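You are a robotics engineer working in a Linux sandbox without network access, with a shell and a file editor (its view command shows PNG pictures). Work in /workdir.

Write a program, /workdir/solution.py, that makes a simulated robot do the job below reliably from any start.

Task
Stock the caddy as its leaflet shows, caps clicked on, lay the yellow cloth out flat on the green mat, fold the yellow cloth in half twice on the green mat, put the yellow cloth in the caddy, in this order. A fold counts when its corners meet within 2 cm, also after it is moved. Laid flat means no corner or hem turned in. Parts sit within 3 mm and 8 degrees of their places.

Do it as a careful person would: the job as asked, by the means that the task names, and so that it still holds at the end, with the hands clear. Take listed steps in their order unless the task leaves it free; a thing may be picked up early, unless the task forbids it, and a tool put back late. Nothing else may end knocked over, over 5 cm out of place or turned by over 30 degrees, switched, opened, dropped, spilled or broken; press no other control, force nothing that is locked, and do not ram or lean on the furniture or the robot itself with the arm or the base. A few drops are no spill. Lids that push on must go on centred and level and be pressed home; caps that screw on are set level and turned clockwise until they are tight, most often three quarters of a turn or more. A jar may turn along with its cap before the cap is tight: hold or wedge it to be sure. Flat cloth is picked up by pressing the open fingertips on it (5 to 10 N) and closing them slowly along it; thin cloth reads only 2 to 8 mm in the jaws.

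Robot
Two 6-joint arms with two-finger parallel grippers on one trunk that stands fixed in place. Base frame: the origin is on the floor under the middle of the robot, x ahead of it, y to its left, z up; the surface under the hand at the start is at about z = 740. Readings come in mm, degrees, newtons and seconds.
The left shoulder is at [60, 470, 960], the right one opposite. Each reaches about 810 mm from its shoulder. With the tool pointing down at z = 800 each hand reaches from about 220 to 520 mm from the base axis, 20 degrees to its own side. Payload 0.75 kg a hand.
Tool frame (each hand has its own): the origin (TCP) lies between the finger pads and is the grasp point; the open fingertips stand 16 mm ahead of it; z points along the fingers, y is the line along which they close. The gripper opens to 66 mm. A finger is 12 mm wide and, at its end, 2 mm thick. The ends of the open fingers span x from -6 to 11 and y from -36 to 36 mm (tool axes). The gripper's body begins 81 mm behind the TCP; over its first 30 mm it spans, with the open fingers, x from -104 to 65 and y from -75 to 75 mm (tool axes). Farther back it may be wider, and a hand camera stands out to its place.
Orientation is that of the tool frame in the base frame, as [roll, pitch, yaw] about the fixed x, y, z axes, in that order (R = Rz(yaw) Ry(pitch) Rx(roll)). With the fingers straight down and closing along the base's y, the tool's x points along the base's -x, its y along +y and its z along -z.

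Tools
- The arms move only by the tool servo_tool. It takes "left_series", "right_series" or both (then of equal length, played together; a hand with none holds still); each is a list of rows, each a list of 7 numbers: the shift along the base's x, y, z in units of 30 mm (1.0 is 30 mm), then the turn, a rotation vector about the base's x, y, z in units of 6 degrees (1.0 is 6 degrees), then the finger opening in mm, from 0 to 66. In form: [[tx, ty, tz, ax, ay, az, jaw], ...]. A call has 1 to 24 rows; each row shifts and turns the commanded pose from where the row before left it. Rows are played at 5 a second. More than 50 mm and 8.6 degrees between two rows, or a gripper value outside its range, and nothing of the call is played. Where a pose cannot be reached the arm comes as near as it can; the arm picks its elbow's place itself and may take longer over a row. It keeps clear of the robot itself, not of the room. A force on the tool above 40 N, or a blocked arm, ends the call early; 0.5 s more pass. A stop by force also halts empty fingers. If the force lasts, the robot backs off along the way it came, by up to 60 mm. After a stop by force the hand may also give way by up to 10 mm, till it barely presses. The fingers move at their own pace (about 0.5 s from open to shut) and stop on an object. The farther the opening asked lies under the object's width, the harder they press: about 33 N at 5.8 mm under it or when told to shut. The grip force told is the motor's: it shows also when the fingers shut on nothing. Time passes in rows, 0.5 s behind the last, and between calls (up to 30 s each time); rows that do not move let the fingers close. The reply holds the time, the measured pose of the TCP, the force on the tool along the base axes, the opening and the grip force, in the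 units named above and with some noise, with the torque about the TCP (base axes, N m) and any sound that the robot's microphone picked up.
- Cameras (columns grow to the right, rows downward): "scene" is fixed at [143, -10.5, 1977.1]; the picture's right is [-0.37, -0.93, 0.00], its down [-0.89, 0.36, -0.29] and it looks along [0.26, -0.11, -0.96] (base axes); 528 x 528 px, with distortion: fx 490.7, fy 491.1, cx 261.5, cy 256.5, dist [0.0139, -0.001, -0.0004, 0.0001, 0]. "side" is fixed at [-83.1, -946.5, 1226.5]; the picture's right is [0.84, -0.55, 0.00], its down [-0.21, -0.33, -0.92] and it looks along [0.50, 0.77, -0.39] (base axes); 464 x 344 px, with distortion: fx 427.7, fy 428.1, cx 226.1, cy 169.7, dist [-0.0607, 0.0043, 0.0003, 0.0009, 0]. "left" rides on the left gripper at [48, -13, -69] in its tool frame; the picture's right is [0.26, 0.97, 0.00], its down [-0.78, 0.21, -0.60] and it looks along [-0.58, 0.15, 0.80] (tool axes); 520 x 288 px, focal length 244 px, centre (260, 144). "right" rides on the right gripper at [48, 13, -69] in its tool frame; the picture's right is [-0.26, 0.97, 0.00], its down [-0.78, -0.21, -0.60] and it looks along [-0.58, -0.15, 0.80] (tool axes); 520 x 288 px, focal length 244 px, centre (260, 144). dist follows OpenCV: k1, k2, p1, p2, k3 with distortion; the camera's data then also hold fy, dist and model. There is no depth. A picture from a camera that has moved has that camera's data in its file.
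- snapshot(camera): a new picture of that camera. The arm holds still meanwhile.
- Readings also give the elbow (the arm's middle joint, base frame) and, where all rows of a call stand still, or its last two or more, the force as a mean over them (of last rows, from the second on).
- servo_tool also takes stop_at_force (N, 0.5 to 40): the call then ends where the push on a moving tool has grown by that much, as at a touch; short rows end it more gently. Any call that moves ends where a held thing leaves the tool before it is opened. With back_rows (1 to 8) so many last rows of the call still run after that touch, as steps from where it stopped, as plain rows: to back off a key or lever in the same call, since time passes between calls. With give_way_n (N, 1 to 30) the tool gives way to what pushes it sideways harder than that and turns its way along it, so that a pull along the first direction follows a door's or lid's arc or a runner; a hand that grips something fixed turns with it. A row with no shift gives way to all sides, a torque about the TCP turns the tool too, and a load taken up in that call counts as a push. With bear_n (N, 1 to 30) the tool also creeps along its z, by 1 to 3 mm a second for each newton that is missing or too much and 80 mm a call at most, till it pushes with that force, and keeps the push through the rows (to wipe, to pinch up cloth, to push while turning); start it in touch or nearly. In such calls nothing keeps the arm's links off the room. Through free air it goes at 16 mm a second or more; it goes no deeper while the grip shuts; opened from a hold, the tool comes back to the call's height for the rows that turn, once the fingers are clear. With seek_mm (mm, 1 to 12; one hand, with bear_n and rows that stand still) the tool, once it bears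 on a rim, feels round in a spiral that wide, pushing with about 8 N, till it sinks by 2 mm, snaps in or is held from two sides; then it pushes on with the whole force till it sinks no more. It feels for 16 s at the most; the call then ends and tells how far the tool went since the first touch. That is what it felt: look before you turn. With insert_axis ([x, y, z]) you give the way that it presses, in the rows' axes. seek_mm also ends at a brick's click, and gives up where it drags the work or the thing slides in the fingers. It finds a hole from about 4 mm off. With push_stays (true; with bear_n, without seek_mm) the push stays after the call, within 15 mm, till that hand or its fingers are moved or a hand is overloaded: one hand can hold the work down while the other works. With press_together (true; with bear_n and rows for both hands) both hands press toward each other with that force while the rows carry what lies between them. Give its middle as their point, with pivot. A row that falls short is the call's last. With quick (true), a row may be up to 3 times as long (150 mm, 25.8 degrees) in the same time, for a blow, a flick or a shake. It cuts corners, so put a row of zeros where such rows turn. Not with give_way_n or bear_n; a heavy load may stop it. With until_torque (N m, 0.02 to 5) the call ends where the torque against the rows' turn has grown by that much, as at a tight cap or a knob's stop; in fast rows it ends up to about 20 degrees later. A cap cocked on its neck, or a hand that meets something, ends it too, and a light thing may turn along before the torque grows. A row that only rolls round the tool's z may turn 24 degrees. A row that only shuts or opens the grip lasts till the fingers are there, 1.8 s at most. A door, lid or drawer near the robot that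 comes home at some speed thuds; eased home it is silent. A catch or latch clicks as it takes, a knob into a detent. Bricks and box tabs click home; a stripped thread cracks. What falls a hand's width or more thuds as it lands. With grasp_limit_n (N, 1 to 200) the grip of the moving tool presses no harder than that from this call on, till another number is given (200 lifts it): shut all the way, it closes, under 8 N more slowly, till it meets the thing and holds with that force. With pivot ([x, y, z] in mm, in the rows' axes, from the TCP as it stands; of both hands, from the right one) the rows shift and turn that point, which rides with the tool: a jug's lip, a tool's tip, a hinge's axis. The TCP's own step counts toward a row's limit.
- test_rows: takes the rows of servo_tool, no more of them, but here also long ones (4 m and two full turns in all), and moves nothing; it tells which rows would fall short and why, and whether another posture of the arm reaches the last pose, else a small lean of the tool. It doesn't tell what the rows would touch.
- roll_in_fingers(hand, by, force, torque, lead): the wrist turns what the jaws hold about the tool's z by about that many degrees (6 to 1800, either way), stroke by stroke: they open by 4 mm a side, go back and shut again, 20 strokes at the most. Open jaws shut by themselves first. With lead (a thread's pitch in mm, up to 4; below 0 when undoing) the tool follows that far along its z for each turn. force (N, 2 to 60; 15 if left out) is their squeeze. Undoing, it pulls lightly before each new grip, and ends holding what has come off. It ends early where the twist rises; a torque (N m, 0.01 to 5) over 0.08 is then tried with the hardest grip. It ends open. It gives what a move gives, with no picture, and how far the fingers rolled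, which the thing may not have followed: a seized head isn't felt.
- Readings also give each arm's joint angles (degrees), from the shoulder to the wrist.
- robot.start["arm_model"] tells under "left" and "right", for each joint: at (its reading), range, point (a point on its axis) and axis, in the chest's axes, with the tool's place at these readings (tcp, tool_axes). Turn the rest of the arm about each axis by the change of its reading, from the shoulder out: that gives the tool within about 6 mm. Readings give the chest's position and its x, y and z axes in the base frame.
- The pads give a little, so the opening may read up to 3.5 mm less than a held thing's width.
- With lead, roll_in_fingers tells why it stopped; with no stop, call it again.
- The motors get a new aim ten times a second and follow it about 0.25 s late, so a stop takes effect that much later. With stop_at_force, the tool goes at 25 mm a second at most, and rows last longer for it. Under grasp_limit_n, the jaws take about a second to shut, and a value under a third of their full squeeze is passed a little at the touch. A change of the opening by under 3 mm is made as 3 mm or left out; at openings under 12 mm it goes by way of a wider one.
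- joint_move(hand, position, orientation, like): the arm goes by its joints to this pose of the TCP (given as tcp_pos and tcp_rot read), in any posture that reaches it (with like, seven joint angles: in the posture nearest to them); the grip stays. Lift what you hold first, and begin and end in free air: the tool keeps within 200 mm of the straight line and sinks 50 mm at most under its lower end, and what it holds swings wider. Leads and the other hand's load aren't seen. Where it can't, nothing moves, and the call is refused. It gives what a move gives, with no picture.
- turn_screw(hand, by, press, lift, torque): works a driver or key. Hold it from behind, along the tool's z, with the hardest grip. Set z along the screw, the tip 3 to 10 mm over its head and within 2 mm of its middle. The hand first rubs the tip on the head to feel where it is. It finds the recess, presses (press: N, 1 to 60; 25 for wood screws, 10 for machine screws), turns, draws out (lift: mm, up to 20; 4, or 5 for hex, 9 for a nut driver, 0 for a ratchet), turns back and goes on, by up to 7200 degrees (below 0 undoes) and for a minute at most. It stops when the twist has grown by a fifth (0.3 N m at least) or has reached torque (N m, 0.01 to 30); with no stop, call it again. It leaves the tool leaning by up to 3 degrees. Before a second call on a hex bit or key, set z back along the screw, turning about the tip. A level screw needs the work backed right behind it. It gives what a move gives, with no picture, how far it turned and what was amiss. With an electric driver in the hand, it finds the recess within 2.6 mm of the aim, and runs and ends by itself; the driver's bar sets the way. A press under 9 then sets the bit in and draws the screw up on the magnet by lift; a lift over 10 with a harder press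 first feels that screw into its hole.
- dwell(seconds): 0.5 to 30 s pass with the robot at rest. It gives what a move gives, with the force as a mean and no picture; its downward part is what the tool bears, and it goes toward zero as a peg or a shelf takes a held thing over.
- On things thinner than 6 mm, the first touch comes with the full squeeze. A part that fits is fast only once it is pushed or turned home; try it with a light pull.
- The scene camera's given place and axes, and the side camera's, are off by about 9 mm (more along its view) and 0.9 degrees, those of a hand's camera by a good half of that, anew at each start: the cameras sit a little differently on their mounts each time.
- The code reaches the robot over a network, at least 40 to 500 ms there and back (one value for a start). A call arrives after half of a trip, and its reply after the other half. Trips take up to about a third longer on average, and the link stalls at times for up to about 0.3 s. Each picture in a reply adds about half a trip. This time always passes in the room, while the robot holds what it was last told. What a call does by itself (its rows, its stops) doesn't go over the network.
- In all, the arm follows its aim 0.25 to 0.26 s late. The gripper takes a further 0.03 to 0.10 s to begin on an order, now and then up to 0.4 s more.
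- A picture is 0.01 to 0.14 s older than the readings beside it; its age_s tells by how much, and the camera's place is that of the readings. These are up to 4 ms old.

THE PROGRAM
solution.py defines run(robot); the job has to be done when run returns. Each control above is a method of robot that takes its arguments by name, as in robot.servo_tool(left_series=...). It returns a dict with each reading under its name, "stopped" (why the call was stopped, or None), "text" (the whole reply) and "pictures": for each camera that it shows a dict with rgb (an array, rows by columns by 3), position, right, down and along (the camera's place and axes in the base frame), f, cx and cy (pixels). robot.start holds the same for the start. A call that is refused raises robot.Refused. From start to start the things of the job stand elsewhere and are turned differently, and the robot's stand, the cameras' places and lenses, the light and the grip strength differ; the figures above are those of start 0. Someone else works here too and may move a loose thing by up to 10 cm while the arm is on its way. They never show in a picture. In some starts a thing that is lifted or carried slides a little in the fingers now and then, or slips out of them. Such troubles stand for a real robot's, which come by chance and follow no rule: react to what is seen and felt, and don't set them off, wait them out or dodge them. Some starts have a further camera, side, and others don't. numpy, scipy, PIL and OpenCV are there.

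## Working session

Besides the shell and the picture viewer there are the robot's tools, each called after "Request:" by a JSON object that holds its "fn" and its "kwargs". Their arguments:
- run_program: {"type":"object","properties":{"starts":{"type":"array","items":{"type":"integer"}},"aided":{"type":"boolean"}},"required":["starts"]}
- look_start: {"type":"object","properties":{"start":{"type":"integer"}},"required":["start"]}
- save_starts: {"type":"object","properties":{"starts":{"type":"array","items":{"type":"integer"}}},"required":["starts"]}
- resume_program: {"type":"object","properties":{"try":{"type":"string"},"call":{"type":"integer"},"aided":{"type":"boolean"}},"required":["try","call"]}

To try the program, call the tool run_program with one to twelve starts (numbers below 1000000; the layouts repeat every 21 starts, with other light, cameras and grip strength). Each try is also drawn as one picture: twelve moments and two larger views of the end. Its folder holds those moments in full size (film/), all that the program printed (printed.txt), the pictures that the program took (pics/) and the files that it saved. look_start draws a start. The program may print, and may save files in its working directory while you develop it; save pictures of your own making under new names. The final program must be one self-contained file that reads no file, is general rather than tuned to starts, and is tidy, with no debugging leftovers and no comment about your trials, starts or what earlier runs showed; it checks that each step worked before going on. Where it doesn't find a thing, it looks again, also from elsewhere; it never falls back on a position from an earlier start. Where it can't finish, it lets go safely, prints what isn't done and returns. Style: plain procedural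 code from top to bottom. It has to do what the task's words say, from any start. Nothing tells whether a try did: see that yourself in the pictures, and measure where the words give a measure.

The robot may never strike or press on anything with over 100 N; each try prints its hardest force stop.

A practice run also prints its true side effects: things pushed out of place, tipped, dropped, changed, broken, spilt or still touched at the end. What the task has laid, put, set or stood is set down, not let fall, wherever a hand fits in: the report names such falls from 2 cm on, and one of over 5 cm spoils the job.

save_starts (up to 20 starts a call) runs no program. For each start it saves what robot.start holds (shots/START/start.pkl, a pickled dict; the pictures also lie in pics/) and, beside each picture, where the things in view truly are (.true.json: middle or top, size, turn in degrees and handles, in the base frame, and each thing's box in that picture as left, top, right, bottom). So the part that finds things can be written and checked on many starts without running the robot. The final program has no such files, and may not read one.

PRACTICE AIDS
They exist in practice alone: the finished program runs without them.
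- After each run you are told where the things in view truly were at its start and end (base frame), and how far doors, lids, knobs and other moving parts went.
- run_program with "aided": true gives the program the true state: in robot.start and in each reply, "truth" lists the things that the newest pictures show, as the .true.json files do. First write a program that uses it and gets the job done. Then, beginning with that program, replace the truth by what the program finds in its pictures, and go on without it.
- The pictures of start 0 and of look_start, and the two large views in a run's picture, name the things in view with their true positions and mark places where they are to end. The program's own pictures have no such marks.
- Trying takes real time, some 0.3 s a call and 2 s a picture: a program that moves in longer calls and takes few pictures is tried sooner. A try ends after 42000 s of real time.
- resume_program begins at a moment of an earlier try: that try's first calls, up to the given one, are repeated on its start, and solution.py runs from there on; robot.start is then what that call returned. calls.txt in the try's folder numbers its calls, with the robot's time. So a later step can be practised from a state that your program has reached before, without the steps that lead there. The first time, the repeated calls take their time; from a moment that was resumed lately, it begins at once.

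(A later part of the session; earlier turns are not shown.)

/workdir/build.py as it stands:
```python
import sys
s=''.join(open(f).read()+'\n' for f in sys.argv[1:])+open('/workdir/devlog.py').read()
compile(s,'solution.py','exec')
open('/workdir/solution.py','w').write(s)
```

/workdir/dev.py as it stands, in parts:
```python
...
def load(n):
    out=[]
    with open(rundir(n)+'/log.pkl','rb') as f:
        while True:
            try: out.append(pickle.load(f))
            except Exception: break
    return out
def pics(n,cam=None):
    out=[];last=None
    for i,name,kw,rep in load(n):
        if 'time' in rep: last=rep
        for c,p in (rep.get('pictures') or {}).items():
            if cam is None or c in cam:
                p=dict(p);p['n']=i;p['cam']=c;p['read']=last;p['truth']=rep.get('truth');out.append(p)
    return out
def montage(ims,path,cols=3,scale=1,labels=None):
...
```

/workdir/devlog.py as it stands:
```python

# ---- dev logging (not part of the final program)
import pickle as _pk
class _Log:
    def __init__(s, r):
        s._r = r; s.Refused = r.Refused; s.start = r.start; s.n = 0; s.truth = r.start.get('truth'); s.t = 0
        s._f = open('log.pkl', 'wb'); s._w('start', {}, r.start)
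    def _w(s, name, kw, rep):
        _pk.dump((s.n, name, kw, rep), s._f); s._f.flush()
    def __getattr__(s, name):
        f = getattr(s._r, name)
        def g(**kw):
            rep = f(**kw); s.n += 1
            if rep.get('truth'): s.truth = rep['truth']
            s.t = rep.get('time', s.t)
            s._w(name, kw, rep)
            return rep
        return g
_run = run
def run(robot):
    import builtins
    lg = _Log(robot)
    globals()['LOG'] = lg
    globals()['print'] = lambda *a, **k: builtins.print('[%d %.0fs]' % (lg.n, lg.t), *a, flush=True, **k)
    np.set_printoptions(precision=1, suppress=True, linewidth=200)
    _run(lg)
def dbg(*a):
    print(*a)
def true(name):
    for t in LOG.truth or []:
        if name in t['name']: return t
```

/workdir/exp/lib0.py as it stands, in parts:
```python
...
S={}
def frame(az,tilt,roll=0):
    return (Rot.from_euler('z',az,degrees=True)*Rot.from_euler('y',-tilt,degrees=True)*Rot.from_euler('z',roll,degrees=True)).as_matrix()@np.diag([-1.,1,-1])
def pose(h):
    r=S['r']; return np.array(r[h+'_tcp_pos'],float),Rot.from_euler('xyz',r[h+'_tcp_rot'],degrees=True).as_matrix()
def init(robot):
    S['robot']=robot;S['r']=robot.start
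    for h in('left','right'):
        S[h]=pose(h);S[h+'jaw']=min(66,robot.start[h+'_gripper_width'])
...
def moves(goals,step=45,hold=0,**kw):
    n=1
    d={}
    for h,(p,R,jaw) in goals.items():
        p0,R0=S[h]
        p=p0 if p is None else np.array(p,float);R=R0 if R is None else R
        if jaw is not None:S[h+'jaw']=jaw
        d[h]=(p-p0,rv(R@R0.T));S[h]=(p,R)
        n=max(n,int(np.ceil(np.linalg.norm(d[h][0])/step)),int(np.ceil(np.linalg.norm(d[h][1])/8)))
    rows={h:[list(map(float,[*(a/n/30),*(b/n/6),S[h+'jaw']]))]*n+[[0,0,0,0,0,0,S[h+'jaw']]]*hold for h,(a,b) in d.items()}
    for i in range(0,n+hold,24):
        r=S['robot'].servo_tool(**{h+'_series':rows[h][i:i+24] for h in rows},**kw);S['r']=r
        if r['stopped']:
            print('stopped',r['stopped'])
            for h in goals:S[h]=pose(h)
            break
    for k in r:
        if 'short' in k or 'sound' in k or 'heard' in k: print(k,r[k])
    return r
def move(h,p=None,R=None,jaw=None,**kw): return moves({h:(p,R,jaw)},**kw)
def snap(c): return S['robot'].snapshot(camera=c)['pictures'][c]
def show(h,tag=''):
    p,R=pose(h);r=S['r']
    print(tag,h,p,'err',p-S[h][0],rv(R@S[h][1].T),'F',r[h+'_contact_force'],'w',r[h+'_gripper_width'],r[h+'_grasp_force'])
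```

View /workdir/v/a.jpg

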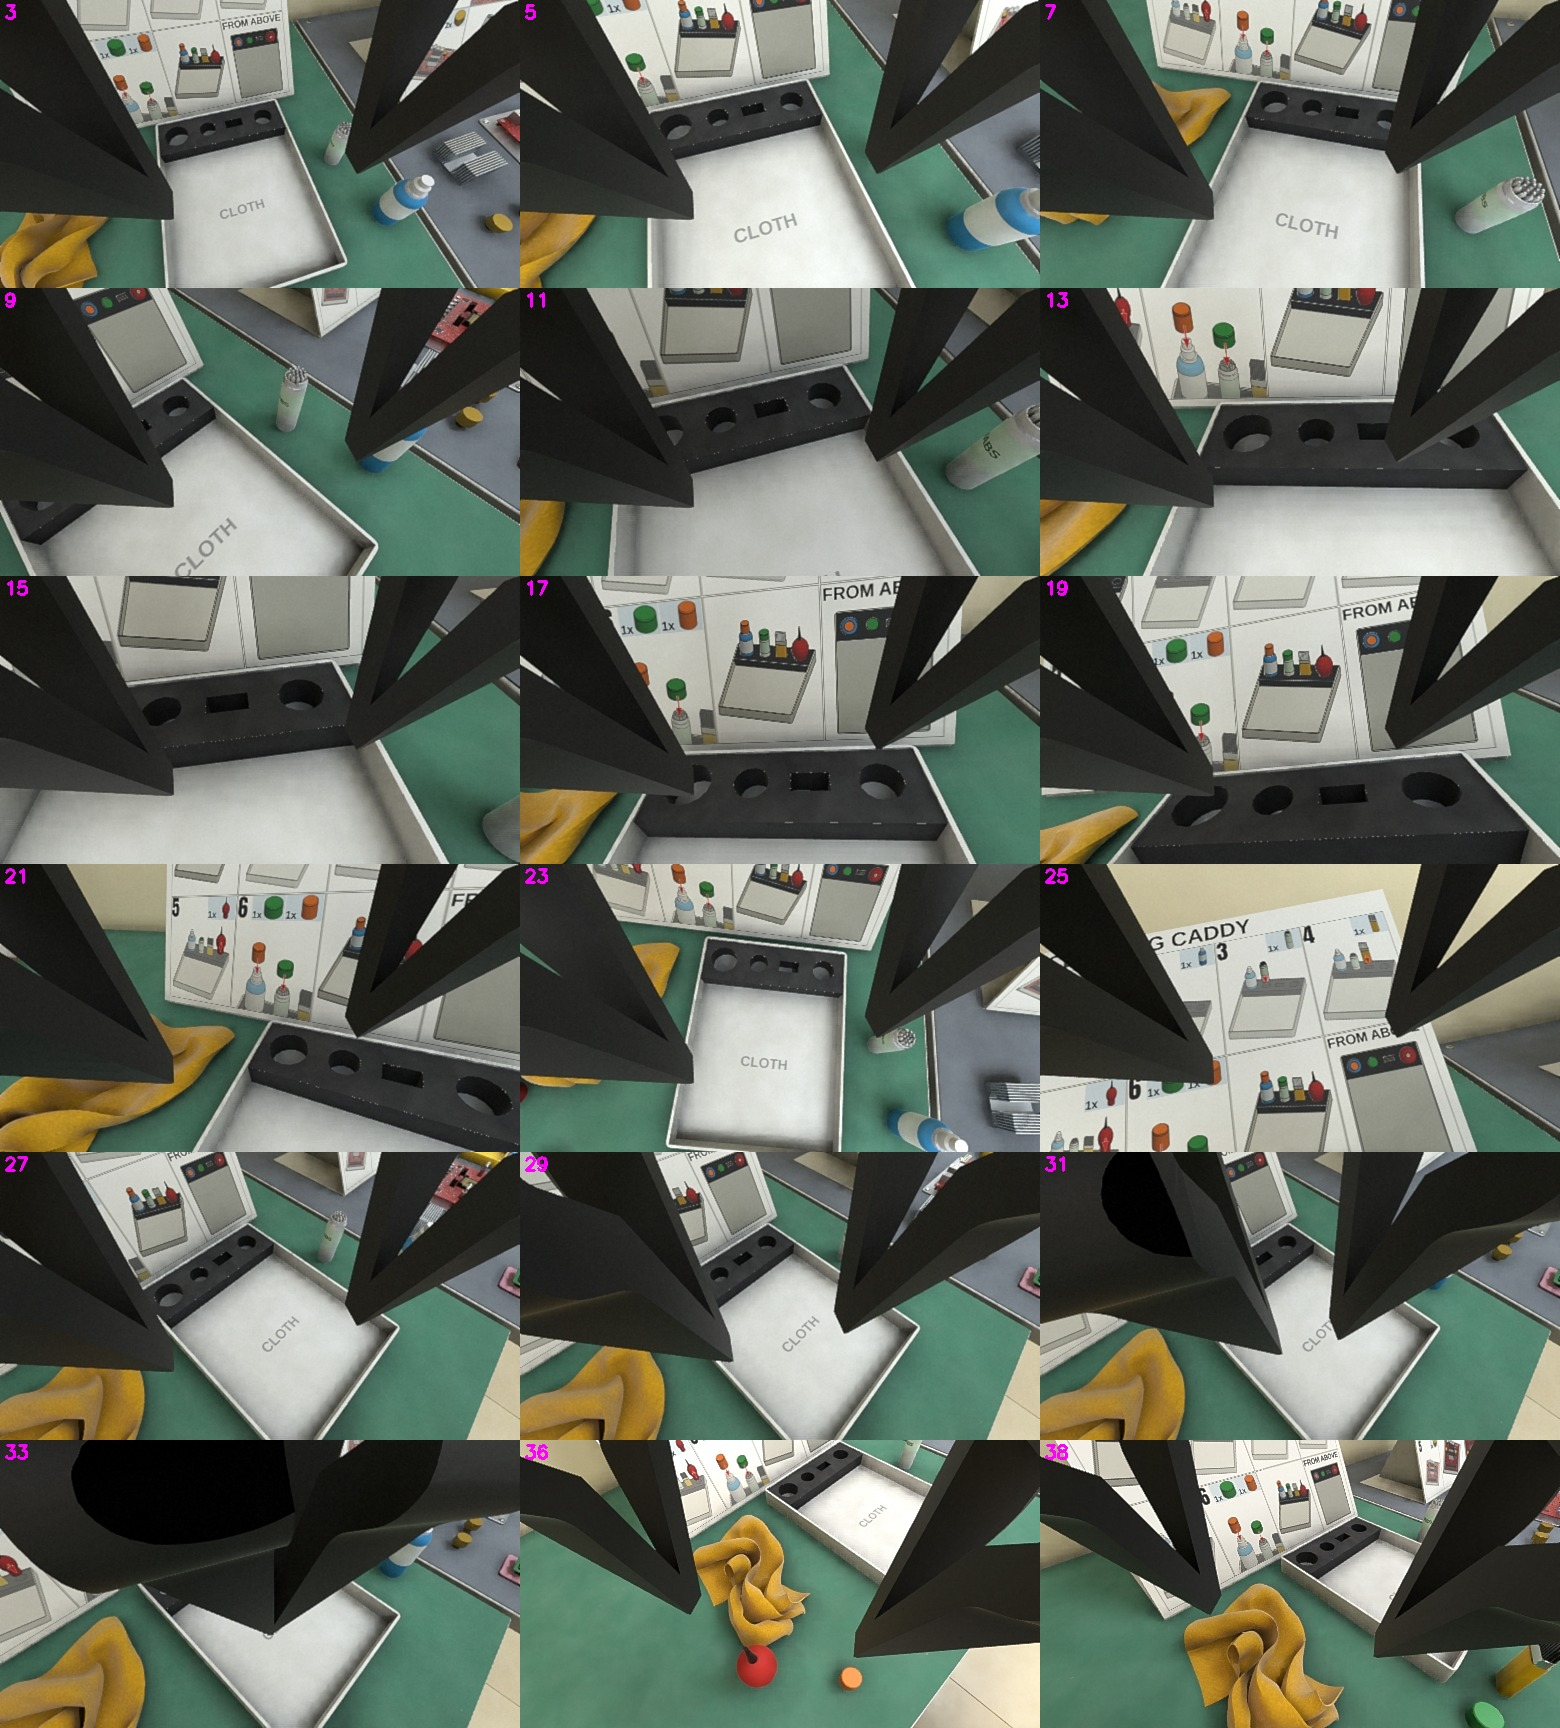

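```bash
cd /workdir; cat > cal1.py <<'E'
from dev import *
from scipy.spatial.transform import Rotation as Rot
from scipy.optimize import least_squares
from scipy.ndimage import map_coordinates
def camof(p): return np.array([p['right'],p['down'],p['along']]).T, np.array(p['position'],float)
def orth(R):
    u,_,v=np.linalg.svd(R);return u@v
def proj(R,t,P,f=244.3):
    q=(P-t)@R; return q[:,:2]/np.maximum(q[:,2:],1)*f+[259.5,143.5]
def box(x0,x1,y0,y1,z0,z1): return np.array([[x,y,z] for x in(x0,x1) for y in(y0,y1) for z in(z0,z1)],float)
def hull_samples(B,R,t,step=6):
    q=(B-t)@R
    out=[]
    c=B.mean(0)
    for i in range(8):
        for b in(1,2,4):
            if i&b: continue
            A,Bb=B[i],B[i|b]
            # silhouette: exactly one of the adjacent faces is visible
            vis=0
            for ax,bb in((0,4),(1,2),(2,1)):
                if bb==b: continue
                s=1 if i&bb else -1
                vis+= (t[ax]-A[ax])*s>0
            if vis==1:
                L=np.linalg.norm(Bb-A);n=max(2,int(L/step))
                d=(Bb-A)/L
                for s in (np.arange(n)+.5)/n:
                    P=A+s*(Bb-A)
                    N=np.cross(d,P-t);N/=np.linalg.norm(N)
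                    if N@(P-c)<0:N=-N
                    out.append(np.r_[P,d,N])
    return np.array(out)
def samples(c,R,t,M):
    o=hull_samples(box(-133,133,-100,100,0,28)+c,R,t)
    r=hull_samples(box(M['rx'],130,-97,97,4,M['rz'])+c,R,t,4)
    # visible through the opening only
    k=(c[2]+28-t[2])/(r[:,2]-t[2]);X=t+(r[:,:3]-t)*k[:,None]-c
    r=r[(abs(X[:,1])<97.5)&(abs(X[:,0])<130.5)]
    return np.vstack([o,r]),np.r_[-np.ones(len(o)),np.ones(len(r))]
def measure(img,free,R,t,Sm,pol,rad):
    P=Sm[:,:3];u=proj(R,t,P);d=proj(R,t,P+Sm[:,3:6])-u;d/=np.linalg.norm(d,axis=1)[:,None]
    n=d[:,::-1]*[1,-1];n*=np.sign(((proj(R,t,P+Sm[:,6:9])-u)*n).sum(1))[:,None]
    s=np.arange(-rad,rad+.01,.5)
    X=u[:,None]+s[None,:,None]*n[:,None]
    pr=sum(map_coordinates(img,[X[...,1]+k*d[:,1:2],X[...,0]+k*d[:,0:1]],order=1,mode='nearest') for k in(-1,0,1))/3
    ok=map_coordinates(free,[X[...,1],X[...,0]],order=0,cval=0)
    g=(pr[:,2:]-pr[:,:-2])*pol[:,None]*ok[:,1:-1]
    g2=g*np.exp(-.5*(s[1:-1]/rad*1.2)**2)
    j=np.clip(g2.argmax(1),1,g.shape[1]-2);i=np.arange(len(j))
    a,b,cc=g[i,j-1],g[i,j],g[i,j+1]
    off=s[1:-1][j]+.5*np.clip(.5*(a-cc)/np.minimum(a-2*b+cc,-1e-6),-1,1)
    good=(b>10)&(ok[:,len(s)//2]>0)&(((P-t)@R)[:,2]>20)
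    return u+off[:,None]*n,n,good
def fit(p,c,free,M,R,t,rads=(12,8,5,3,2.5)):
    img=cv2.GaussianBlur(p['rgb'][:,:,0].astype(np.float32),(0,0),.6)
    R0,t0=camof(p)
    for rad in rads:
        Sm,pol=samples(c,R,t,M)
        U,n,g=measure(img,free,R,t,Sm,pol,rad)
        def res(x):
            return np.r_[((proj(Rot.from_rotvec(x[:3]/300).as_matrix()@R,t+x[3:],Sm[g,:3])-U[g])*n[g]).sum(1)/.5,(t+x[3:]-t0)/20]
        s=least_squares(res,np.zeros(6),loss='cauchy',f_scale=max(1,rad/3))
        R=Rot.from_rotvec(s.x[:3]/300).as_matrix()@R;t=t+s.x[3:]
    e=s.fun[:-3]*.5
    return R,t,(abs(e)<.7).sum(),np.median(abs(e)),U[g],(Sm[g],U[g],n[g],pol[g]),np.sqrt(np.diag(np.linalg.inv(s.jac.T@s.jac)))
def freemask(P):
    m=np.percentile([p['rgb'].max(2) for p in P],90,axis=0)
    m=(m<70).astype(np.uint8);m=cv2.morphologyEx(m,cv2.MORPH_OPEN,np.ones((5,5)))
    return (1-cv2.dilate(m,np.ones((9,9)))).astype(np.float32)
if __name__=='__main__':
  M=dict(rx=72,rz=27);OUT={}
  for st in(1,2,3,4):
    ims=[];OUT[st]=[]
    L=load(f'runs/003_start{st}');c=np.array([t for t in L[0][3]['truth'] if 'white cl' in t['name']][0]['centre']);c[2]=740
    for h in('right','left'):
        P=[p for p in pics(f'runs/003_start{st}',[h]) if p['read'][h+'_gripper_width']>60]
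        free=freemask(P)
        for p in P:
            if p['n']==25:continue
            R0,t0=camof(p);R0=orth(R0)
            best=None
            for a in(-4,0,4):
              for b in(-4,0,4):
                r=fit(p,c,free,M,R0@Rot.from_euler('xy',[a,b],degrees=True).as_matrix(),t0)
                if best is None or r[2]>best[2]:best=r
            R,t,n,e,U,dat,sd=best
            Rt=Rot.from_euler('xyz',p['read'][h+'_tcp_rot'],degrees=True).as_matrix();pt=np.array(p['read'][h+'_tcp_pos'])
            D=R@R0.T; tcp=t+D@(pt-t0)
            print(st,h[0],p['n'],n,'%.2f'%e,'rot',Rot.from_matrix(D).as_rotvec(degrees=True).round(1),'tool',(Rt.T@Rot.from_matrix(D).as_rotvec(degrees=True)).round(1),'tcp',(tcp-pt).round(1),'sd',sd[3:].round(1))
            OUT[st].append(dict(h=h,n=p['n'],R=R,t=t,R0=R0,t0=t0,q=p['read'][h+'_joint angles'],inl=n,dat=dat,c=c,pt=pt,Rt=Rt,F=p['read'][h+'_contact_force']))
            im=p['rgb'].copy()
            for u in proj(R,t,samples(c,R,t,M)[0][:,:3]):cv2.circle(im,tuple(np.clip(u,-999,999).round().astype(int).tolist()),1,(255,0,0),-1)
            ims.append(im[::-1,::-1])
    montage(ims,f'v/c{st}.jpg',4,.75)
  pickle.dump(OUT,open('cal1.pkl','wb'))
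E
time python3 cal1.py
```

```text
1 r 0 273 0.25 rot [ 0.7  1.7 -0.6] tool [-0.7  1.7  0.6] tcp [ -7.3  -7.3 -10.6] sd [1.1 1.5 1. ]
1 r 3 245 0.18 rot [ 0.8  2.9 -1.1] tool [-0.8  2.9  1.1] tcp [ 2.  -3.9 -8. ] sd [0.8 1.1 0.5]
1 r 5 190 0.09 rot [ 1.   2.9 -1.4] tool [-1.   2.9  1.4] tcp [ 2.9 -3.8 -7.1] sd [0.8 0.7 0.3]
1 r 7 179 0.10 rot [ 0.5  3.  -1.6] tool [-1.9  2.3  1.6] tcp [ 2.4 -0.2 -6.9] sd [0.8 0.8 0.3]
1 r 9 143 0.09 rot [ 1.2  2.9 -1.5] tool [0.4 3.2 1.5] tcp [ 2.7 -5.3 -7.5] sd [0.7 0.7 0.4]
1 r 11 144 0.09 rot [ 1.1  3.1 -1.4] tool [-1.1  3.1  1.4] tcp [ 4.7 -3.4 -6.5] sd [0.6 0.8 0.2]
1 r 13 136 0.21 rot [ 0.7  3.4 -1.7] tool [-1.5  3.   2. ] tcp [ 6.4 -2.5 -7. ] sd [0.5 1.2 0.5]
1 r 15 106 0.19 rot [ 1.   3.4 -1.9] tool [-1.3  3.2  2.1] tcp [ 6.2 -2.9 -7.4] sd [0.7 1.7 1.5]
1 r 17 153 0.17 rot [ 1.1  3.1 -1.6] tool [-1.5  2.6  2.2] tcp [ 6.8 -2.6 -7.6] sd [0.6 1.  0.4]
1 r 19 108 0.17 rot [ 2.7 -0.6  1. ] tool [-2.5 -1.5  0.4] tcp [-17.9  -1.9   2.2] sd [2.5 7.3 6.5]
1 r 21 155 0.09 rot [ 0.8  3.2 -1.3] tool [-2.   1.9  2.1] tcp [ 5.6 -0.3 -6.3] sd [1.1 1.8 1.6]
1 r 23 251 0.17 rot [ 0.7  2.9 -0.5] tool [-1.7  2.5 -0.1] tcp [ 1.5 -2.7 -5.4] sd [1.  1.3 0.3]
1 r 27 217 0.28 rot [-0.2  3.4 -1.6] tool [1.9 2.9 1.5] tcp [ 6.3 -3.  -6.8] sd [1.1 0.7 0.9]
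numpy/_core/fromnumeric.py:3860: RuntimeWarning: Mean of empty slice.
  return _methods._mean(a, axis=axis, dtype=dtype,
numpy/_core/_methods.py:144: RuntimeWarning: invalid value encountered in scalar divide
  ret = ret.dtype.type(ret / rcount)
Traceback (most recent call last):
  File "/workdir/cal1.py", line 85, in <module>
    r=fit(p,c,free,M,R0@Rot.from_euler('xy',[a,b],degrees=True).as_matrix(),t0)
  File "/workdir/cal1.py", line 66, in fit
    return R,t,(abs(e)<.7).sum(),np.median(abs(e)),U[g],(Sm[g],U[g],n[g],pol[g]),np.sqrt(np.diag(np.linalg.inv(s.jac.T@s.jac)))
                                                                                                 ~~~~~~~~~~~~~^^^^^^^^^^^^^^^
numpy.linalg.LinAlgError: Singular matrix

real	0m11.664s
user	0m11.444s
sys	0m0.176s
```

```bash
cd /workdir; sed -i 's|(t+x\[3:\]-t0)/20\]|(t+x[3:]-t0)/20,x[:3]/100]|; s|s.fun\[:-3\]|s.fun[:-6]|' cal1.py; python3 cal1.py 2>/dev/null | awk '$1>1 || $2=="l"' | grep -v -E " (9|15|19|7) [0-9]+ 0" | sed 's/ sd.*//; s/  */ /g'
```

```text
1 l 0 22 0.06 rot [-5.7 -2.8 -3.3] tool [ 5.7 -2.9 3.3] tcp [ 3. -7.5 -102.7]
1 l 36 105 0.20 rot [ 8.7 13.3 -2.2] tool [ 5.8 14.8 1.9] tcp [ 30.6 -42.3 47. ]
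1 l 38 193 0.19 rot [ 4.7 -2.3 -3.8] tool [-3.6 2.6 4.7] tcp [2.9 2.9 1. ]
1 l 40 124 0.11 rot [ 5.7 -2.3 -4.6] tool [-2.8 2.8 6.6] tcp [-2.3 1.4 -3.6]
1 l 42 119 0.16 rot [ 5. -2.6 -3.9] tool [-5. -0.2 4.7] tcp [ 5.8 1.8 -0.4]
1 l 44 227 0.19 rot [ 4.6 -1.5 -5.5] tool [0. 4.8 5.5] tcp [-1.8 4.3 -4.7]
2 r 0 215 0.28 rot [-1.3 -4.5 -2.4] tool [ 1.3 -4.4 2.5] tcp [-23.9 -3.6 -17.9]
2 r 3 204 0.20 rot [-1.5 -0.8 -2.4] tool [ 1.5 -0.8 2.4] tcp [-2.3 -3.7 -2.1]
```

```bash
cd /workdir; sed -i 's|^        Sm,pol=samples(c,R,t,M)$|        Sm,pol=samples(c,R,t,M)|; s|^                r=fit(p,c,free,M,R0@\(.*\)$|                try: r=fit(p,c,free,M,R0@\1\n                except Exception: continue|' cal1.py; python3 cal1.py 2>err.txt | awk '$1>1' | grep -v -E " (9|15|19|7) [0-9]+ 0" | sed 's/ sd.*//; s/  */ /g'; tail -3 err.txt
```

```text
2 r 0 215 0.28 rot [-1.3 -4.5 -2.4] tool [ 1.3 -4.4 2.5] tcp [-23.9 -3.6 -17.9]
2 r 3 204 0.20 rot [-1.5 -0.8 -2.4] tool [ 1.5 -0.8 2.4] tcp [-2.3 -3.7 -2.1]
2 r 5 182 0.13 rot [-1.6 -0.3 -2.3] tool [ 1.6 -0.3 2.3] tcp [ 0.4 -3. -1.1]
2 r 11 140 0.07 rot [-1.6 0.1 -2.3] tool [1.6 0.1 2.3] tcp [ 1.5 -2.8 -0.8]
2 r 13 146 0.12 rot [-1.3 0.5 -2.3] tool [1.4 0.8 2.1] tcp [ 2. -2. -0.7]
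2 r 17 168 0.13 rot [-0.7 0.4 -2.2] tool [1.1 0.6 1.9] tcp [ 1.3 -1.8 -1.1]
2 r 21 161 0.08 rot [-0.9 0.3 -2.2] tool [1.1 0.8 1.9] tcp [ 0.2 -1.5 -2. ]
2 r 23 236 0.17 rot [-2.6 -0.5 -2.7] tool [1.6 0.3 3.4] tcp [-0.1 -1.5 -1. ]
2 r 27 205 0.33 rot [-2.9 0.5 -3.2] tool [ 2.8 -1. 3.2] tcp [ 5.5 4.8 -1.4]
2 l 0 31 0.05 rot [-6.4 2.1 -1.4] tool [6.4 2.1 1.5] tcp [ 22.9 -17. -11. ]
2 l 36 207 0.20 rot [-2.8 -0.6 -1.1] tool [ 0.9 -2.7 1.1] tcp [ 14.6 14.9 -17.2]
2 l 38 218 0.16 rot [ 0. -2.6 0.4] tool [-2.3 -1.4 0.2] tcp [ 3.8 -17.1 -16. ]
2 l 40 146 0.12 rot [ 0.1 -1.7 -0.3] tool [-1. -1. 0.9] tcp [ 5.2 -16.1 -6.2]
2 l 42 177 0.23 rot [-1.8 0. -1.6] tool [ 1.8 -0.8 1.4] tcp [ 2.8 18.6 3.4]
2 l 44 214 0.16 rot [ 0.8 -2.5 0.4] tool [-2.5 0.8 0.5] tcp [ -1.9 -18.3 -15.2]
3 r 0 184 0.21 rot [1.4 5.5 1.6] tool [-1.5 5.5 -1.7] tcp [-6.8 11.4 55.4]
3 r 3 231 0.46 rot [ 2.1 -1.3 2.1] tool [-2. -1.3 -2.1] tcp [-15.2 -0.8 3.8]
3 r 5 232 0.17 rot [2.2 0.2 2. ] tool [-2.2 0.2 -2. ] tcp [-3.7 -2.8 7.6]
3 r 11 174 0.07 rot [2.2 0.3 1.9] tool [-2.2 0.4 -1.9] tcp [-1.5 -3.3 7.6]
3 r 13 153 0.10 rot [1.6 0.4 1.8] tool [-1.9 -0.2 -1.5] tcp [-0.4 -4.7 7.9]
3 r 17 169 0.09 rot [1.3 0.2 1.7] tool [-1.7 -0.3 -1.3] tcp [-1.1 -6.4 7.7]
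3 r 21 165 0.08 rot [ 1.2 -0.3 1.7] tool [-1.2 -1. -1.4] tcp [ 0.1 -5.9 8.2]
3 r 23 228 0.14 rot [3.2 0.7 2.5] tool [-2.2 -0.4 -3.5] tcp [ 1. -3.4 6.4]
3 r 27 250 0.10 rot [2.2 0.7 2.2] tool [-1.6 1.7 -2.2] tcp [-7.8 1.9 10.5]
3 l 0 10 0.06 rot [-0.3 1.2 0.2] tool [ 0.3 1.2 -0.2] tcp [-1.6 -0.2 -1.1]
3 l 36 206 0.20 rot [-2.5 1.1 0.8] tool [ 2.3 -1.4 -0.7] tcp [ 5.9 31.4 2.2]
3 l 38 194 0.17 rot [ 0.1 -1. 2.7] tool [-1.5 -0.6 -2.4] tcp [ -6.5 -10.1 -0.9]
3 l 40 154 0.23 rot [-0.8 0.1 1.3] tool [-0. -0.6 -1.4] tcp [ 3.1 -8.7 -0.3]
3 l 42 140 0.14 rot [-0.4 -1.3 2.3] tool [-0.5 -1.4 -2.2] tcp [-4.1 -8.1 -2.2]
3 l 44 176 0.26 rot [ 0.1 -0.1 1.7] tool [-0.7 0. -1.6] tcp [ -0.4 -11.1 -6.4]
4 r 0 202 0.15 rot [ 2.4 -3.5 -1.7] tool [-2.4 -3.5 1.8] tcp [-27.6 -4.4 -27.6]
4 r 3 193 0.30 rot [ 2.8 0.3 -2.1] tool [-2.8 0.3 2.1] tcp [-3.6 -3.3 -6. ]
4 r 5 202 0.28 rot [ 2.7 0.3 -2.6] tool [-2.7 0.3 2.5] tcp [-2.1 -3.6 -4.6]
4 r 11 143 0.16 rot [ 2.8 0.2 -2.5] tool [-2.8 0.2 2.5] tcp [-0.6 -4.2 -4.2]
4 r 13 157 0.12 rot [ 2.8 0.8 -2.7] tool [-2.4 -0.3 3.2] tcp [ 2.8 -4.7 -3.6]
4 r 17 179 0.11 rot [ 2.9 0.4 -2.7] tool [-1.9 -0.6 3.4] tcp [ 2.9 -4.9 -3.4]
4 r 21 159 0.16 rot [ 2.8 0.8 -2.6] tool [-1.7 -1.2 3.3] tcp [ 3.1 -4.2 -2.1]
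4 r 23 221 0.32 rot [ 2. -0.2 -1.7] tool [-2.3 -0.9 1. ] tcp [-4. -2.4 -5.1]
4 r 27 189 0.36 rot [ 1.4 1.2 -2.4] tool [-0.6 1.8 2.5] tcp [-1.2 3. -5.2]
4 l 0 1 0.00 rot [ 6.6 -21.2 -8.3] tool [ -6.7 -21.3 8.1] tcp [23.6 -1.9 23.5]
4 l 36 172 0.19 rot [ 0.4 -1.1 0.4] tool [-1.1 -0.4 -0.4] tcp [ 9.3 38.5 2. ]
4 l 38 202 0.24 rot [ 3.4 -3.4 0.8] tool [-4.8 0.8 0.2] tcp [-2.1 -4.6 -4. ]
4 l 40 119 0.22 rot [-1.4 2.7 -6.3] tool [5.4 1.3 4.2] tcp [19.9 21.3 0.9]
4 l 42 124 0.17 rot [ 2.5 -3.7 0.3] tool [-3.8 -2.3 0.3] tcp [-0.5 -5.2 -2.3]
4 l 44 216 0.24 rot [ 4.1 -3. -0.2] tool [-3.1 3.9 1.1] tcp [-4. -2.9 -6.7]
  return _methods._mean(a, axis=axis, dtype=dtype,
numpy/_core/_methods.py:144: RuntimeWarning: invalid value encountered in scalar divide
  ret = ret.dtype.type(ret / rcount)
```

```bash
cd /workdir; cat > cal2.py <<'E'
from cal1 import *
import sys
def axes(h,q):
    s=1 if h=='right' else -1
    q=np.radians(np.delete(q,2))
    R=Rot.from_euler('z',s*q[0]).as_matrix();p0=np.array([60,-470*s,960.])
    A=[np.array([0,0,s*1.]),R[:,1]];Pn=[p0,p0]
    R=R@Rot.from_euler('y',q[1]).as_matrix();e=p0+R@[59.55,0,300]
    A.append(R[:,1]);Pn.append(e)
    R=R@Rot.from_euler('y',q[2]-np.pi/2+np.arctan2(59.55,300)).as_matrix();w=e+R@[300,0,0]
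    A.append(s*R[:,0]);Pn.append(w)
    R=R@Rot.from_euler('x',s*q[3]).as_matrix()
    A.append(R[:,1]);Pn.append(w)
    R=R@Rot.from_euler('y',q[4]).as_matrix()
    A.append(s*R[:,0]);Pn.append(w)
    R=R@Rot.from_euler('x',s*q[5]).as_matrix()
    return np.array(A),np.array(Pn),w+R@[199.7,0,0],R
if __name__=='__main__':
  O=pickle.load(open('cal1.pkl','rb'))
  for d in O[1][:3]+O[1][-2:]:
    A,Pn,tcp,R=axes(d['h'],d['q']);print(d['q'],tcp-d['pt'],(R.T@d['Rt']).round(3).ravel())
E
python3 cal2.py
```

```text
[40.3, 5.9, 0.0, 83.0, 0.0, 92.0, 40.1] [-33.17 -28.26 -54.4 ] [ 0.15 -0.12  0.98  0.01  0.99  0.12 -0.99 -0.01  0.15]
[31.8, 7.4, 0.0, 91.0, 0.0, 81.3, 31.7] [-45.49 -27.97 -53.52] [ 0.17 -0.1   0.98  0.01  0.99  0.1  -0.99 -0.01  0.17]
[27.9, 19.6, 0.0, 90.1, 0.2, 70.8, 28.0] [-56.43 -30.05 -49.27] [ 0.17 -0.09  0.98  0.01  1.    0.09 -0.98 -0.01  0.17]
[61.3, 38.4, 0.0, 56.9, -4.9, 77.6, 36.4] [-24.58  43.77 -59.32] [ 0.16  0.11  0.98 -0.03  0.99 -0.11 -0.99 -0.01  0.16]
[43.2, 39.5, 0.0, 63.3, 16.9, 65.3, -46.9] [-40.53  38.31 -60.57] [ 0.14 -0.12  0.98  0.06  0.99  0.12 -0.99  0.04  0.15]
```

```bash
cd /workdir; sed -i 's|-np.pi/2+np.arctan2(59.55,300)|-np.pi/2|' cal2.py; python3 cal2.py; cat > cal3.py <<'E'
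from cal2 import *
def model(x,d,mode):
    A,Pn,tcp,Rk=d['ax']
    dq=np.radians(x[:6]).copy()
    if mode>=2:
        g=np.array([np.cross(tcp-p,[0,0,-1.])@a for a,p in zip(A,Pn)])/500
        dq[1]+=np.radians(x[15])*g[1];dq[2]+=np.radians(x[16])*g[2];dq[4]+=np.radians(x[17])*g[4]
    R=d['R0']@Rot.from_rotvec(x[6:9],degrees=True).as_matrix();t=d['t0']+d['R0']@x[9:12]
    for i in range(5,-1,-1):
        D=Rot.from_rotvec(A[i]*dq[i]).as_matrix();R=D@R;t=Pn[i]+D@(t-Pn[i])
    if mode>=1:t=t+x[12:15]
    return R,t
O=pickle.load(open('cal1.pkl','rb'));M=dict(rx=72,rz=27)
for st in(1,2,3,4):
  P={p['n']:p for p in pics(f'runs/003_start{st}',['right']) if p['read']['right_gripper_width']>60}
  free=freemask(list(P.values()))
  D=[d for d in O[st] if d['h']=='right']
  for d in D:d['ax']=axes('right',d['q']);d['img']=cv2.GaussianBlur(P[d['n']]['rgb'][:,:,0].astype(np.float32),(0,0),.6)
  sig=np.r_[[3]*6,[.5]*3,[4]*3,[10]*3,[1]*3]
  for mode in(0,1,2):
    x=np.zeros(18);use=[d for d in D if d['n'] in(5,7,9,11,13,17,21,23)]
    for d in D:d['cur']=d['dat']
    for it in range(5):
      def res(x):
        o=[]
        for d in use:
            Sm,U,n,pol=d['cur'];R,t=model(x,d,mode);o.append(((proj(R,t,Sm[:,:3])-U)*n).sum(1))
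        return np.r_[np.concatenate(o),x/sig*3]
      s=least_squares(res,x,loss='cauchy',f_scale=1);x=s.x
      use=D
      for d in D:
        R,t=model(x,d,mode);Sm,pol=samples(d['c'],R,t,M);U,n,g=measure(d['img'],free,R,t,Sm,pol,4);d['cur']=Sm[g],U[g],n[g],pol[g]
    print(st,mode,'med %.2f'%np.median(abs(s.fun)),'dq',x[:6].round(1),'mnt',x[6:12].round(1),'base',x[12:15].round(1),'sag',x[15:].round(1))
    if mode==2:
      o=[]
      for d in D:
        R,t=model(x,d,mode);R2,t2,n,e,U,dat,sd=fit(P[d['n']],d['c'],free,M,R,t,(3,2.5))
        H=d['c']+[101,0,27];o.append((d['n'],(t2+R2@R.T@(H-t)-H).round(1).tolist()))
      print(o)
E
time python3 cal3.py
```

```text
[40.3, 5.9, 0.0, 83.0, 0.0, 92.0, 40.1] [-0.04 -0.17 -0.33] [ 0.  0.  1. -0.  1. -0. -1. -0.  0.]
[31.8, 7.4, 0.0, 91.0, 0.0, 81.3, 31.7] [-0.35  0.02 -0.19] [ 0. -0.  1.  0.  1.  0. -1.  0.  0.]
[27.9, 19.6, 0.0, 90.1, 0.2, 70.8, 28.0] [ 0.08 -0.13 -0.38] [ 0.  0.  1. -0.  1. -0. -1. -0.  0.]
[61.3, 38.4, 0.0, 56.9, -4.9, 77.6, 36.4] [-0.55 -0.11 -0.65] [ 0.  0.  1. -0.  1. -0. -1. -0.  0.]
[43.2, 39.5, 0.0, 63.3, 16.9, 65.3, -46.9] [ 0.24  0.03 -0.12] [-0. -0.  1. -0.  1.  0. -1. -0. -0.]
1 0 med 0.48 dq [-1.   0.8 -1.   1.6  2.1 -0. ] mnt [ 1.  -0.5  0.   4.8  3.9  7.9] base [0. 0. 0.] sag [0. 0. 0.]
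1 1 med 0.23 dq [-0.6 -0.4  0.3  1.8  2.2  0.3] mnt [0.5 0.  0.  1.  0.3 8. ] base [ 8.   0.4 -2. ] sag [0. 0. 0.]
1 2 med 0.23 dq [-0.6 -0.3  0.4  1.8  2.2  0.4] mnt [0.4 0.1 0.  0.9 0.7 7.1] base [ 8.3 -0.  -2.9] sag [-0.1 -0.2 -0.2]
[(0, [-3.5, 0.3, 3.2]), (3, [-0.3, 0.1, 0.7]), (5, [-0.4, -0.0, 0.6]), (7, [-0.5, -0.1, 0.6]), (9, [-0.4, -0.1, -0.3]), (11, [0.3, -0.1, 0.1]), (13, [0.3, -0.3, -0.2]), (15, [0.5, -0.3, -0.5]), (17, [0.1, -0.3, -0.2]), (19, [0.1, -0.0, 0.2]), (21, [-0.3, -0.3, 0.3]), (23, [-0.1, 0.0, 0.0]), (27, [0.4, 0.8, -0.1])]
2 0 med 0.27 dq [ 0.1  0.3 -0.3 -1.1  0.7  2.5] mnt [ 0.1 -0.5 -0.   2.   1.8  0.3] base [0. 0. 0.] sag [0. 0. 0.]
2 1 med 0.22 dq [ 0.2 -0.  -0.2 -1.1  0.9  2.7] mnt [ 0.  -0.3 -0.   1.   1.6 -0.1] base [ 1.6 -0.3 -2.9] sag [0. 0. 0.]
2 2 med 0.22 dq [ 0.2  0.6 -0.6 -1.1  0.9  2.7] mnt [ 0.  -0.2 -0.1  0.8  1.1  0.4] base [ 1.1 -0.6 -1. ] sag [-0.3  0.3  0.2]
[(0, [-0.2, 0.8, 0.2]), (3, [-1.4, 0.4, 1.6]), (5, [-0.8, 0.1, 0.8]), (7, [-0.6, -0.1, 0.4]), (9, [-0.3, -0.0, 0.2]), (11, [-0.2, 0.1, 0.0]), (13, [0.1, 0.0, -0.1]), (15, [0.3, 0.2, -0.1]), (17, [0.1, 0.3, -0.0]), (19, [-0.2, 0.1, -0.0]), (21, [-0.1, 0.0, -0.1]), (23, [-0.3, 0.1, 0.3]), (27, [0.1, 1.9, -0.0])]
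3 0 med 0.28 dq [-0.5 -0.2  0.   1.9 -0.4 -2.9] mnt [ 0.2  0.3  0.  -6.5  2.9 -6.1] base [0. 0. 0.] sag [0. 0. 0.]
3 1 med 0.19 dq [-0.5  0.1 -0.5  1.8 -0.4 -3. ] mnt [ 0.4  0.1  0.1 -5.3  4.8 -6.3] base [-3.9 -0.8 -1.6] sag [0. 0. 0.]
3 2 med 0.20 dq [-0.5  0.5 -0.7  1.8 -0.4 -3. ] mnt [ 0.3  0.1  0.1 -5.2  4.1 -5.9] base [-4.4 -1.4 -0.4] sag [-0.3 -0.1  0.5]
[(0, [-0.7, 1.9, 1.3]), (3, [0.9, -0.2, -0.7]), (5, [-0.6, -0.2, 0.5]), (7, [-1.4, -0.8, 1.1]), (9, [0.2, -0.3, -0.4]), (11, [0.5, -0.0, -0.4]), (13, [0.7, 0.1, -0.3]), (15, [0.6, 0.2, -0.2]), (17, [0.3, -0.2, -0.4]), (19, [0.3, -0.4, -0.2]), (21, [-0.0, -0.1, 0.0]), (23, [0.1, 0.2, -0.6]), (27, [-2.1, 2.0, 2.3])]
4 0 med 0.27 dq [-0.8 -0.4  0.6  2.3 -0.6  0.4] mnt [ 0.1 -0.   0.8 -3.9 -1.6  5. ] base [0. 0. 0.] sag [0. 0. 0.]
4 1 med 0.30 dq [-0.7 -0.4  0.3  2.4 -0.5  0.6] mnt [ 0.1 -0.   0.6 -3.3 -1.6  4.8] base [-0.8 -2.5 -1.2] sag [0. 0. 0.]
4 2 med 0.30 dq [-0.7 -0.6  0.4  2.3 -0.6  0.7] mnt [ 0.1 -0.   0.5 -3.2 -1.8  5.4] base [-0.8 -2.2 -1.1] sag [0.2 0.1 0.1]
[(0, [0.5, -0.6, -1.1]), (3, [-0.3, 0.1, 0.1]), (5, [-0.5, 0.1, 0.6]), (7, [-0.5, 0.2, 0.3]), (9, [-0.1, -0.1, -0.0]), (11, [-0.3, -0.0, 0.1]), (13, [0.2, -0.2, -0.0]), (15, [0.1, -0.3, -0.0]), (17, [-0.1, 0.2, 0.1]), (19, [0.1, -0.1, -0.0]), (21, [-0.7, -0.5, 0.6]), (23, [-0.6, -0.1, 0.6]), (27, [0.2, 2.2, -0.2])]
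real	0m20.833s
user	0m33.797s
sys	0m0.107s
```

```bash
cd /workdir
python3 - <<'E'
s=open('/workdir/devlog.py').read()
s=s.replace("""def dbg(*a):
    print(*a)""","""def dbg(*a):
    import builtins
    with open('dbg.txt','a') as f: builtins.print('[%d %.0fs]' % (LOG.n, LOG.t), *a, file=f)""")
open('/workdir/devlog.py','w').write(s)
s=open('/workdir/exp/lib0.py').read()
s=s.replace("print(","dbg(")
s=s.replace("if r['stopped']:\n            dbg('stopped',r['stopped'])","if r['stopped'] or any('out of reach' in k for k in r):\n            dbg('stopped',r['stopped'])")
s=s.replace("if 'short' in k or","if 'reach' in k or")
s+='''
SH={'left':np.array([60,470,960.]),'right':np.array([60,-470,960.])}
def aim(h,p,mint=0,roll=None,yaw=None):
    p=np.array(p,float);d=p-SH[h];az=np.degrees(np.arctan2(d[1],d[0]))
    for t in range(mint,100,2):
        R=frame(az,t);w=p-199.7*R[:,2]-SH[h]
        if np.linalg.norm(w)<585 and not (w[2]>300 and t<(w[2]-300)/3):break
    return frame(az,t,0 if yaw is None else yaw-az)
def cloth(tag=''):
    c=true('cloth')
    if c: dbg(tag,'cloth',c['centre'],c['own_corners'],c['lies_open'],c['top_z'])
    return c
def pinch(h,p,R,jaw=40,f=7):
    p=np.array([p[0],p[1],740.])
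    move(h,p-R[:,2]*16+[0,0,70],R,jaw)
    move(h,S[h][0]+p-R[:,2]*16+[0,0,14]-pose(h)[0],step=20);show(h,'near')
    r=S['robot'].servo_tool(**{h+'_series':[[0,0,0,0,0,0,jaw]]*6+[[0,0,0,0,0,0,jaw*(7-k)/8] for k in range(8)]+[[0,0,0,0,0,0,0]]*2},bear_n=f,insert_axis=[0,0,-1]);S['r']=r
    dbg({k:v for k,v in r.items() if k not in('text','truth') and 'joint' not in k and 'chest' not in k})
    S[h]=pose(h);S[h+'jaw']=0;show(h,'pinched')
'''
open('/workdir/exp/lib0.py','w').write(s)
E
cat > exp/e2.py <<'E'
def run(robot):
    init(robot)
    snap('scene');c=cloth('start')
    move('right',[330,-330,1050],frame(30,0))
    p=np.array(c['centre']);p[2]=757
    R=aim('left',p);move('left',p+[0,0,150],R);move('left',p+[0,0,5],step=20);move('left',jaw=0,hold=3);show('left');cloth('grasp')
    move('left',p+[0,0,200],aim('left',p+[0,0,200]),step=30)
    H=np.array([420,150,1130.]);move('left',H,aim('left',H,30),hold=5);show('left');c=cloth('hang')
    move('right',[330,-150,950],frame(55,50));snap('right');snap('side');snap('scene');c=cloth('hang')
    k=np.array(c['own_corners']);lo=k[k[:,2].argmin()]
    R=frame(60,90,0);g=lo+[0,0,20]
    move('right',g-R[:,2]*70,R);snap('right');move('right',S['right'][0]+g-pose('right')[0],step=20);snap('right');move('right',jaw=0,hold=3);show('right');cloth('tip')
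    move('left',jaw=66,hold=3);move('left',[300,400,1100],frame(-30,0))
    H=np.array([400,-80,1190.]);move('right',H,aim('right',H,50),hold=5);show('right');cloth('hang2')
    move('left',[330,150,930],frame(-60,45));snap('left');snap('side');snap('scene');cloth('hang2')
    move('left',[600,170,930],frame(-110,45));snap('left');
    move('left',[300,400,1100],frame(-30,0))
    H=np.array([420,100,1190.]);move('right',H,aim('right',H,50),hold=3);cloth('pre')
    H=np.array([420,100,1100.]);move('right',H,aim('right',H,50),step=25)
    H=np.array([350,-120,770.]);move('right',H,aim('right',H,10),step=25);show('right');cloth('laid');move('right',jaw=66,hold=3)
    move('right',[330,-330,1050],frame(30,0));snap('scene');snap('side');cloth('end')
    move('left',[380,100,1000],frame(-60,-10));snap('left')
E
python3 build.py exp/lib0.py exp/e2.py
```

```text
(no output)
```

Request:
{"fn": "run_program", "kwargs": {"starts": [6,7,16], "aided": true}}

```text
start 6: the program ran to its end; ended at 45 s after 35 calls; force stops 0; side effects: none; picture: runs/004_start6/film.png
truly, at the start (base frame, mm): blue spray bottle middle [288.0, -202.0, 793.0], turned -95.0 degrees; swab tube middle [374.0, -412.0, 781.0], turned -82.0 degrees; yellow dusting brush middle [292.0, -328.0, 785.0], turned -67.0 degrees; red air puffer middle [394.0, -41.0, 796.0], turned -152.0 degrees; orange spray cap middle [329.0, -424.0, 752.0], turned -143.0 degrees; green swab lid middle [361.0, -104.0, 748.0], turned 57.0 degrees; yellow cloth middle [506.0, 65.0, 756.0], its own corners [[463.0, 108.0, 741.0], [424.0, 38.0, 754.0], [586.0, -8.0, 741.0], [534.0, 128.0, 742.0]], 29% lying open; green mat top [574.0, 15.0, 740.0], turned -90.0 degrees; caddy top [471.0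, -260.0, 744.0], turned -90.0 degrees; white cleaning caddy middle [500.0, -260.0, 754.0], turned -90.0 degrees; caddy leaflet middle [764.0, -210.0, 873.0], turned -95.0 degrees
truly, at the end (base frame, mm): blue spray bottle middle [288.0, -202.0, 793.0], turned -95.0 degrees; swab tube middle [374.0, -412.0, 781.0], turned -82.0 degrees; yellow dusting brush middle [292.0, -328.0, 785.0], turned -67.0 degrees; red air puffer middle [394.0, -41.0, 796.0], turned -152.0 degrees; orange spray cap middle [329.0, -424.0, 752.0], turned -143.0 degrees; green swab lid middle [361.0, -104.0, 748.0], turned 57.0 degrees; yellow cloth middle [431.0, 139.0, 751.0], its own corners [[376.0, 211.0, 743.0], [350.0, 51.0, 741.0], [458.0, 121.0, 741.0], [569.0, 222.0, 742.0]], 47% lying open; green mat top [574.0, 15.0, 740.0], turned -90.0 degrees; caddy top [471.0, -260.0, 744.0], turned -90.0 degrees; white cleaning caddy middle [500.0, -260.0, 754.0], turned -90.0 degrees; caddy leaflet middle [764.0, -210.0, 873.0], turned -95.0 degrees

start 7: the program ran to its end; ended at 47 s after 35 calls; force stops 0; side effects: clean cloth is still touched; picture: runs/004_start7/film.png
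truly, at the start (base frame, mm): blue spray bottle middle [301.0, -373.0, 793.0], turned -42.0 degrees; swab tube middle [459.0, -466.0, 781.0], turned 52.0 degrees; yellow dusting brush middle [287.0, -252.0, 785.0], turned -85.0 degrees; red air puffer middle [358.0, 7.0, 796.0], turned 175.0 degrees; orange spray cap middle [387.0, -417.0, 752.0], turned 33.0 degrees; green swab lid middle [330.0, -227.0, 748.0], turned -19.0 degrees; yellow cloth middle [488.0, 7.0, 757.0], its own corners [[452.0, 72.0, 741.0], [431.0, -51.0, 750.0], [536.0, -79.0, 741.0], [547.0, 57.0, 741.0]], 30% lying open; green mat top [574.0, 15.0, 740.0], turned -90.0 degrees; caddy top [471.0, -260.0, 744.0], turned -90.0 degrees; white cleaning caddy middle [500.0, -260.0, 754.0], turned -90.0 degrees
truly, at the end (base frame, mm): blue spray bottle middle [301.0, -373.0, 793.0], turned -42.0 degrees; swab tube middle [459.0, -466.0, 781.0], turned 52.0 degrees; yellow dusting brush middle [287.0, -252.0, 785.0], turned -85.0 degrees; red air puffer middle [358.0, 7.0, 796.0], turned 175.0 degrees; orange spray cap middle [387.0, -417.0, 752.0], turned 33.0 degrees; green swab lid middle [330.0, -227.0, 748.0], turned -19.0 degrees; yellow cloth middle [407.0, -16.0, 757.0], its own corners [[357.0, -113.0, 774.0], [363.0, -27.0, 741.0], [444.0, 48.0, 741.0], [415.0, 92.0, 747.0]], 24% lying open; green mat top [574.0, 15.0, 740.0], turned -90.0 degrees; caddy top [471.0, -260.0, 744.0], turned -90.0 degrees; white cleaning caddy middle [500.0, -260.0, 754.0], turned -90.0 degrees; caddy leaflet middle [775.0, -227.0, 873.0], turned -90.0 degrees; brass thumb nut middle [357.0, -570.0, 750.0], turned -90.0 degrees

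start 16: the program ran to its end; ended at 61 s after 35 calls; force stops 0; side effects: none; picture: runs/004_start16/film.png
truly, at the start (base frame, mm): blue spray bottle middle [402.0, 65.0, 793.0], turned -27.0 degrees; swab tube middle [342.0, -444.0, 781.0], turned -171.0 degrees; yellow dusting brush middle [293.0, -222.0, 785.0], turned -125.0 degrees; red air puffer middle [281.0, -431.0, 796.0], turned -151.0 degrees; orange spray cap middle [311.0, -95.0, 752.0], turned -60.0 degrees; green swab lid middle [319.0, -294.0, 748.0], turned 33.0 degrees; yellow cloth middle [491.0, -20.0, 756.0], its own corners [[432.0, 7.0, 741.0], [425.0, -73.0, 742.0], [623.0, -31.0, 741.0], [476.0, 47.0, 742.0]], 28% lying open; green mat top [574.0, 15.0, 740.0], turned -90.0 degrees; caddy top [471.0, -260.0, 744.0], turned -90.0 degrees; white cleaning caddy middle [500.0, -260.0, 754.0], turned -90.0 degrees
truly, at the end (base frame, mm): swab tube middle [342.0, -444.0, 781.0], turned -171.0 degrees; yellow dusting brush middle [293.0, -222.0, 785.0], turned -125.0 degrees; red air puffer middle [281.0, -431.0, 796.0], turned -151.0 degrees; orange spray cap middle [307.0, -92.0, 752.0], turned -59.0 degrees; green swab lid middle [319.0, -294.0, 748.0], turned 33.0 degrees; yellow cloth middle [390.0, 27.0, 757.0], its own corners [[377.0, 158.0, 741.0], [387.0, 16.0, 741.0], [351.0, -142.0, 743.0], [406.0, 25.0, 741.0]], 40% lying open; green mat top [574.0, 15.0, 740.0], turned -90.0 degrees; caddy top [471.0, -261.0, 744.0], turned -90.0 degrees; white cleaning caddy middle [500.0, -261.0, 754.0], turned -90.0 degrees; brass thumb nut middle [357.0, -570.0, 750.0], turned -90.0 degrees; burnt processor middle [262.0, -583.0, 755.0], turned -90.0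 degrees; pink chip rest middle [262.0, -583.0, 746.0], turned -90.0 degrees; finned aluminium block middle [447.0, -598.0, 757.0], turned -86.0 degrees; brass thumb nut middle [357.0, -626.0, 750.0], turned -90.0 degrees
```

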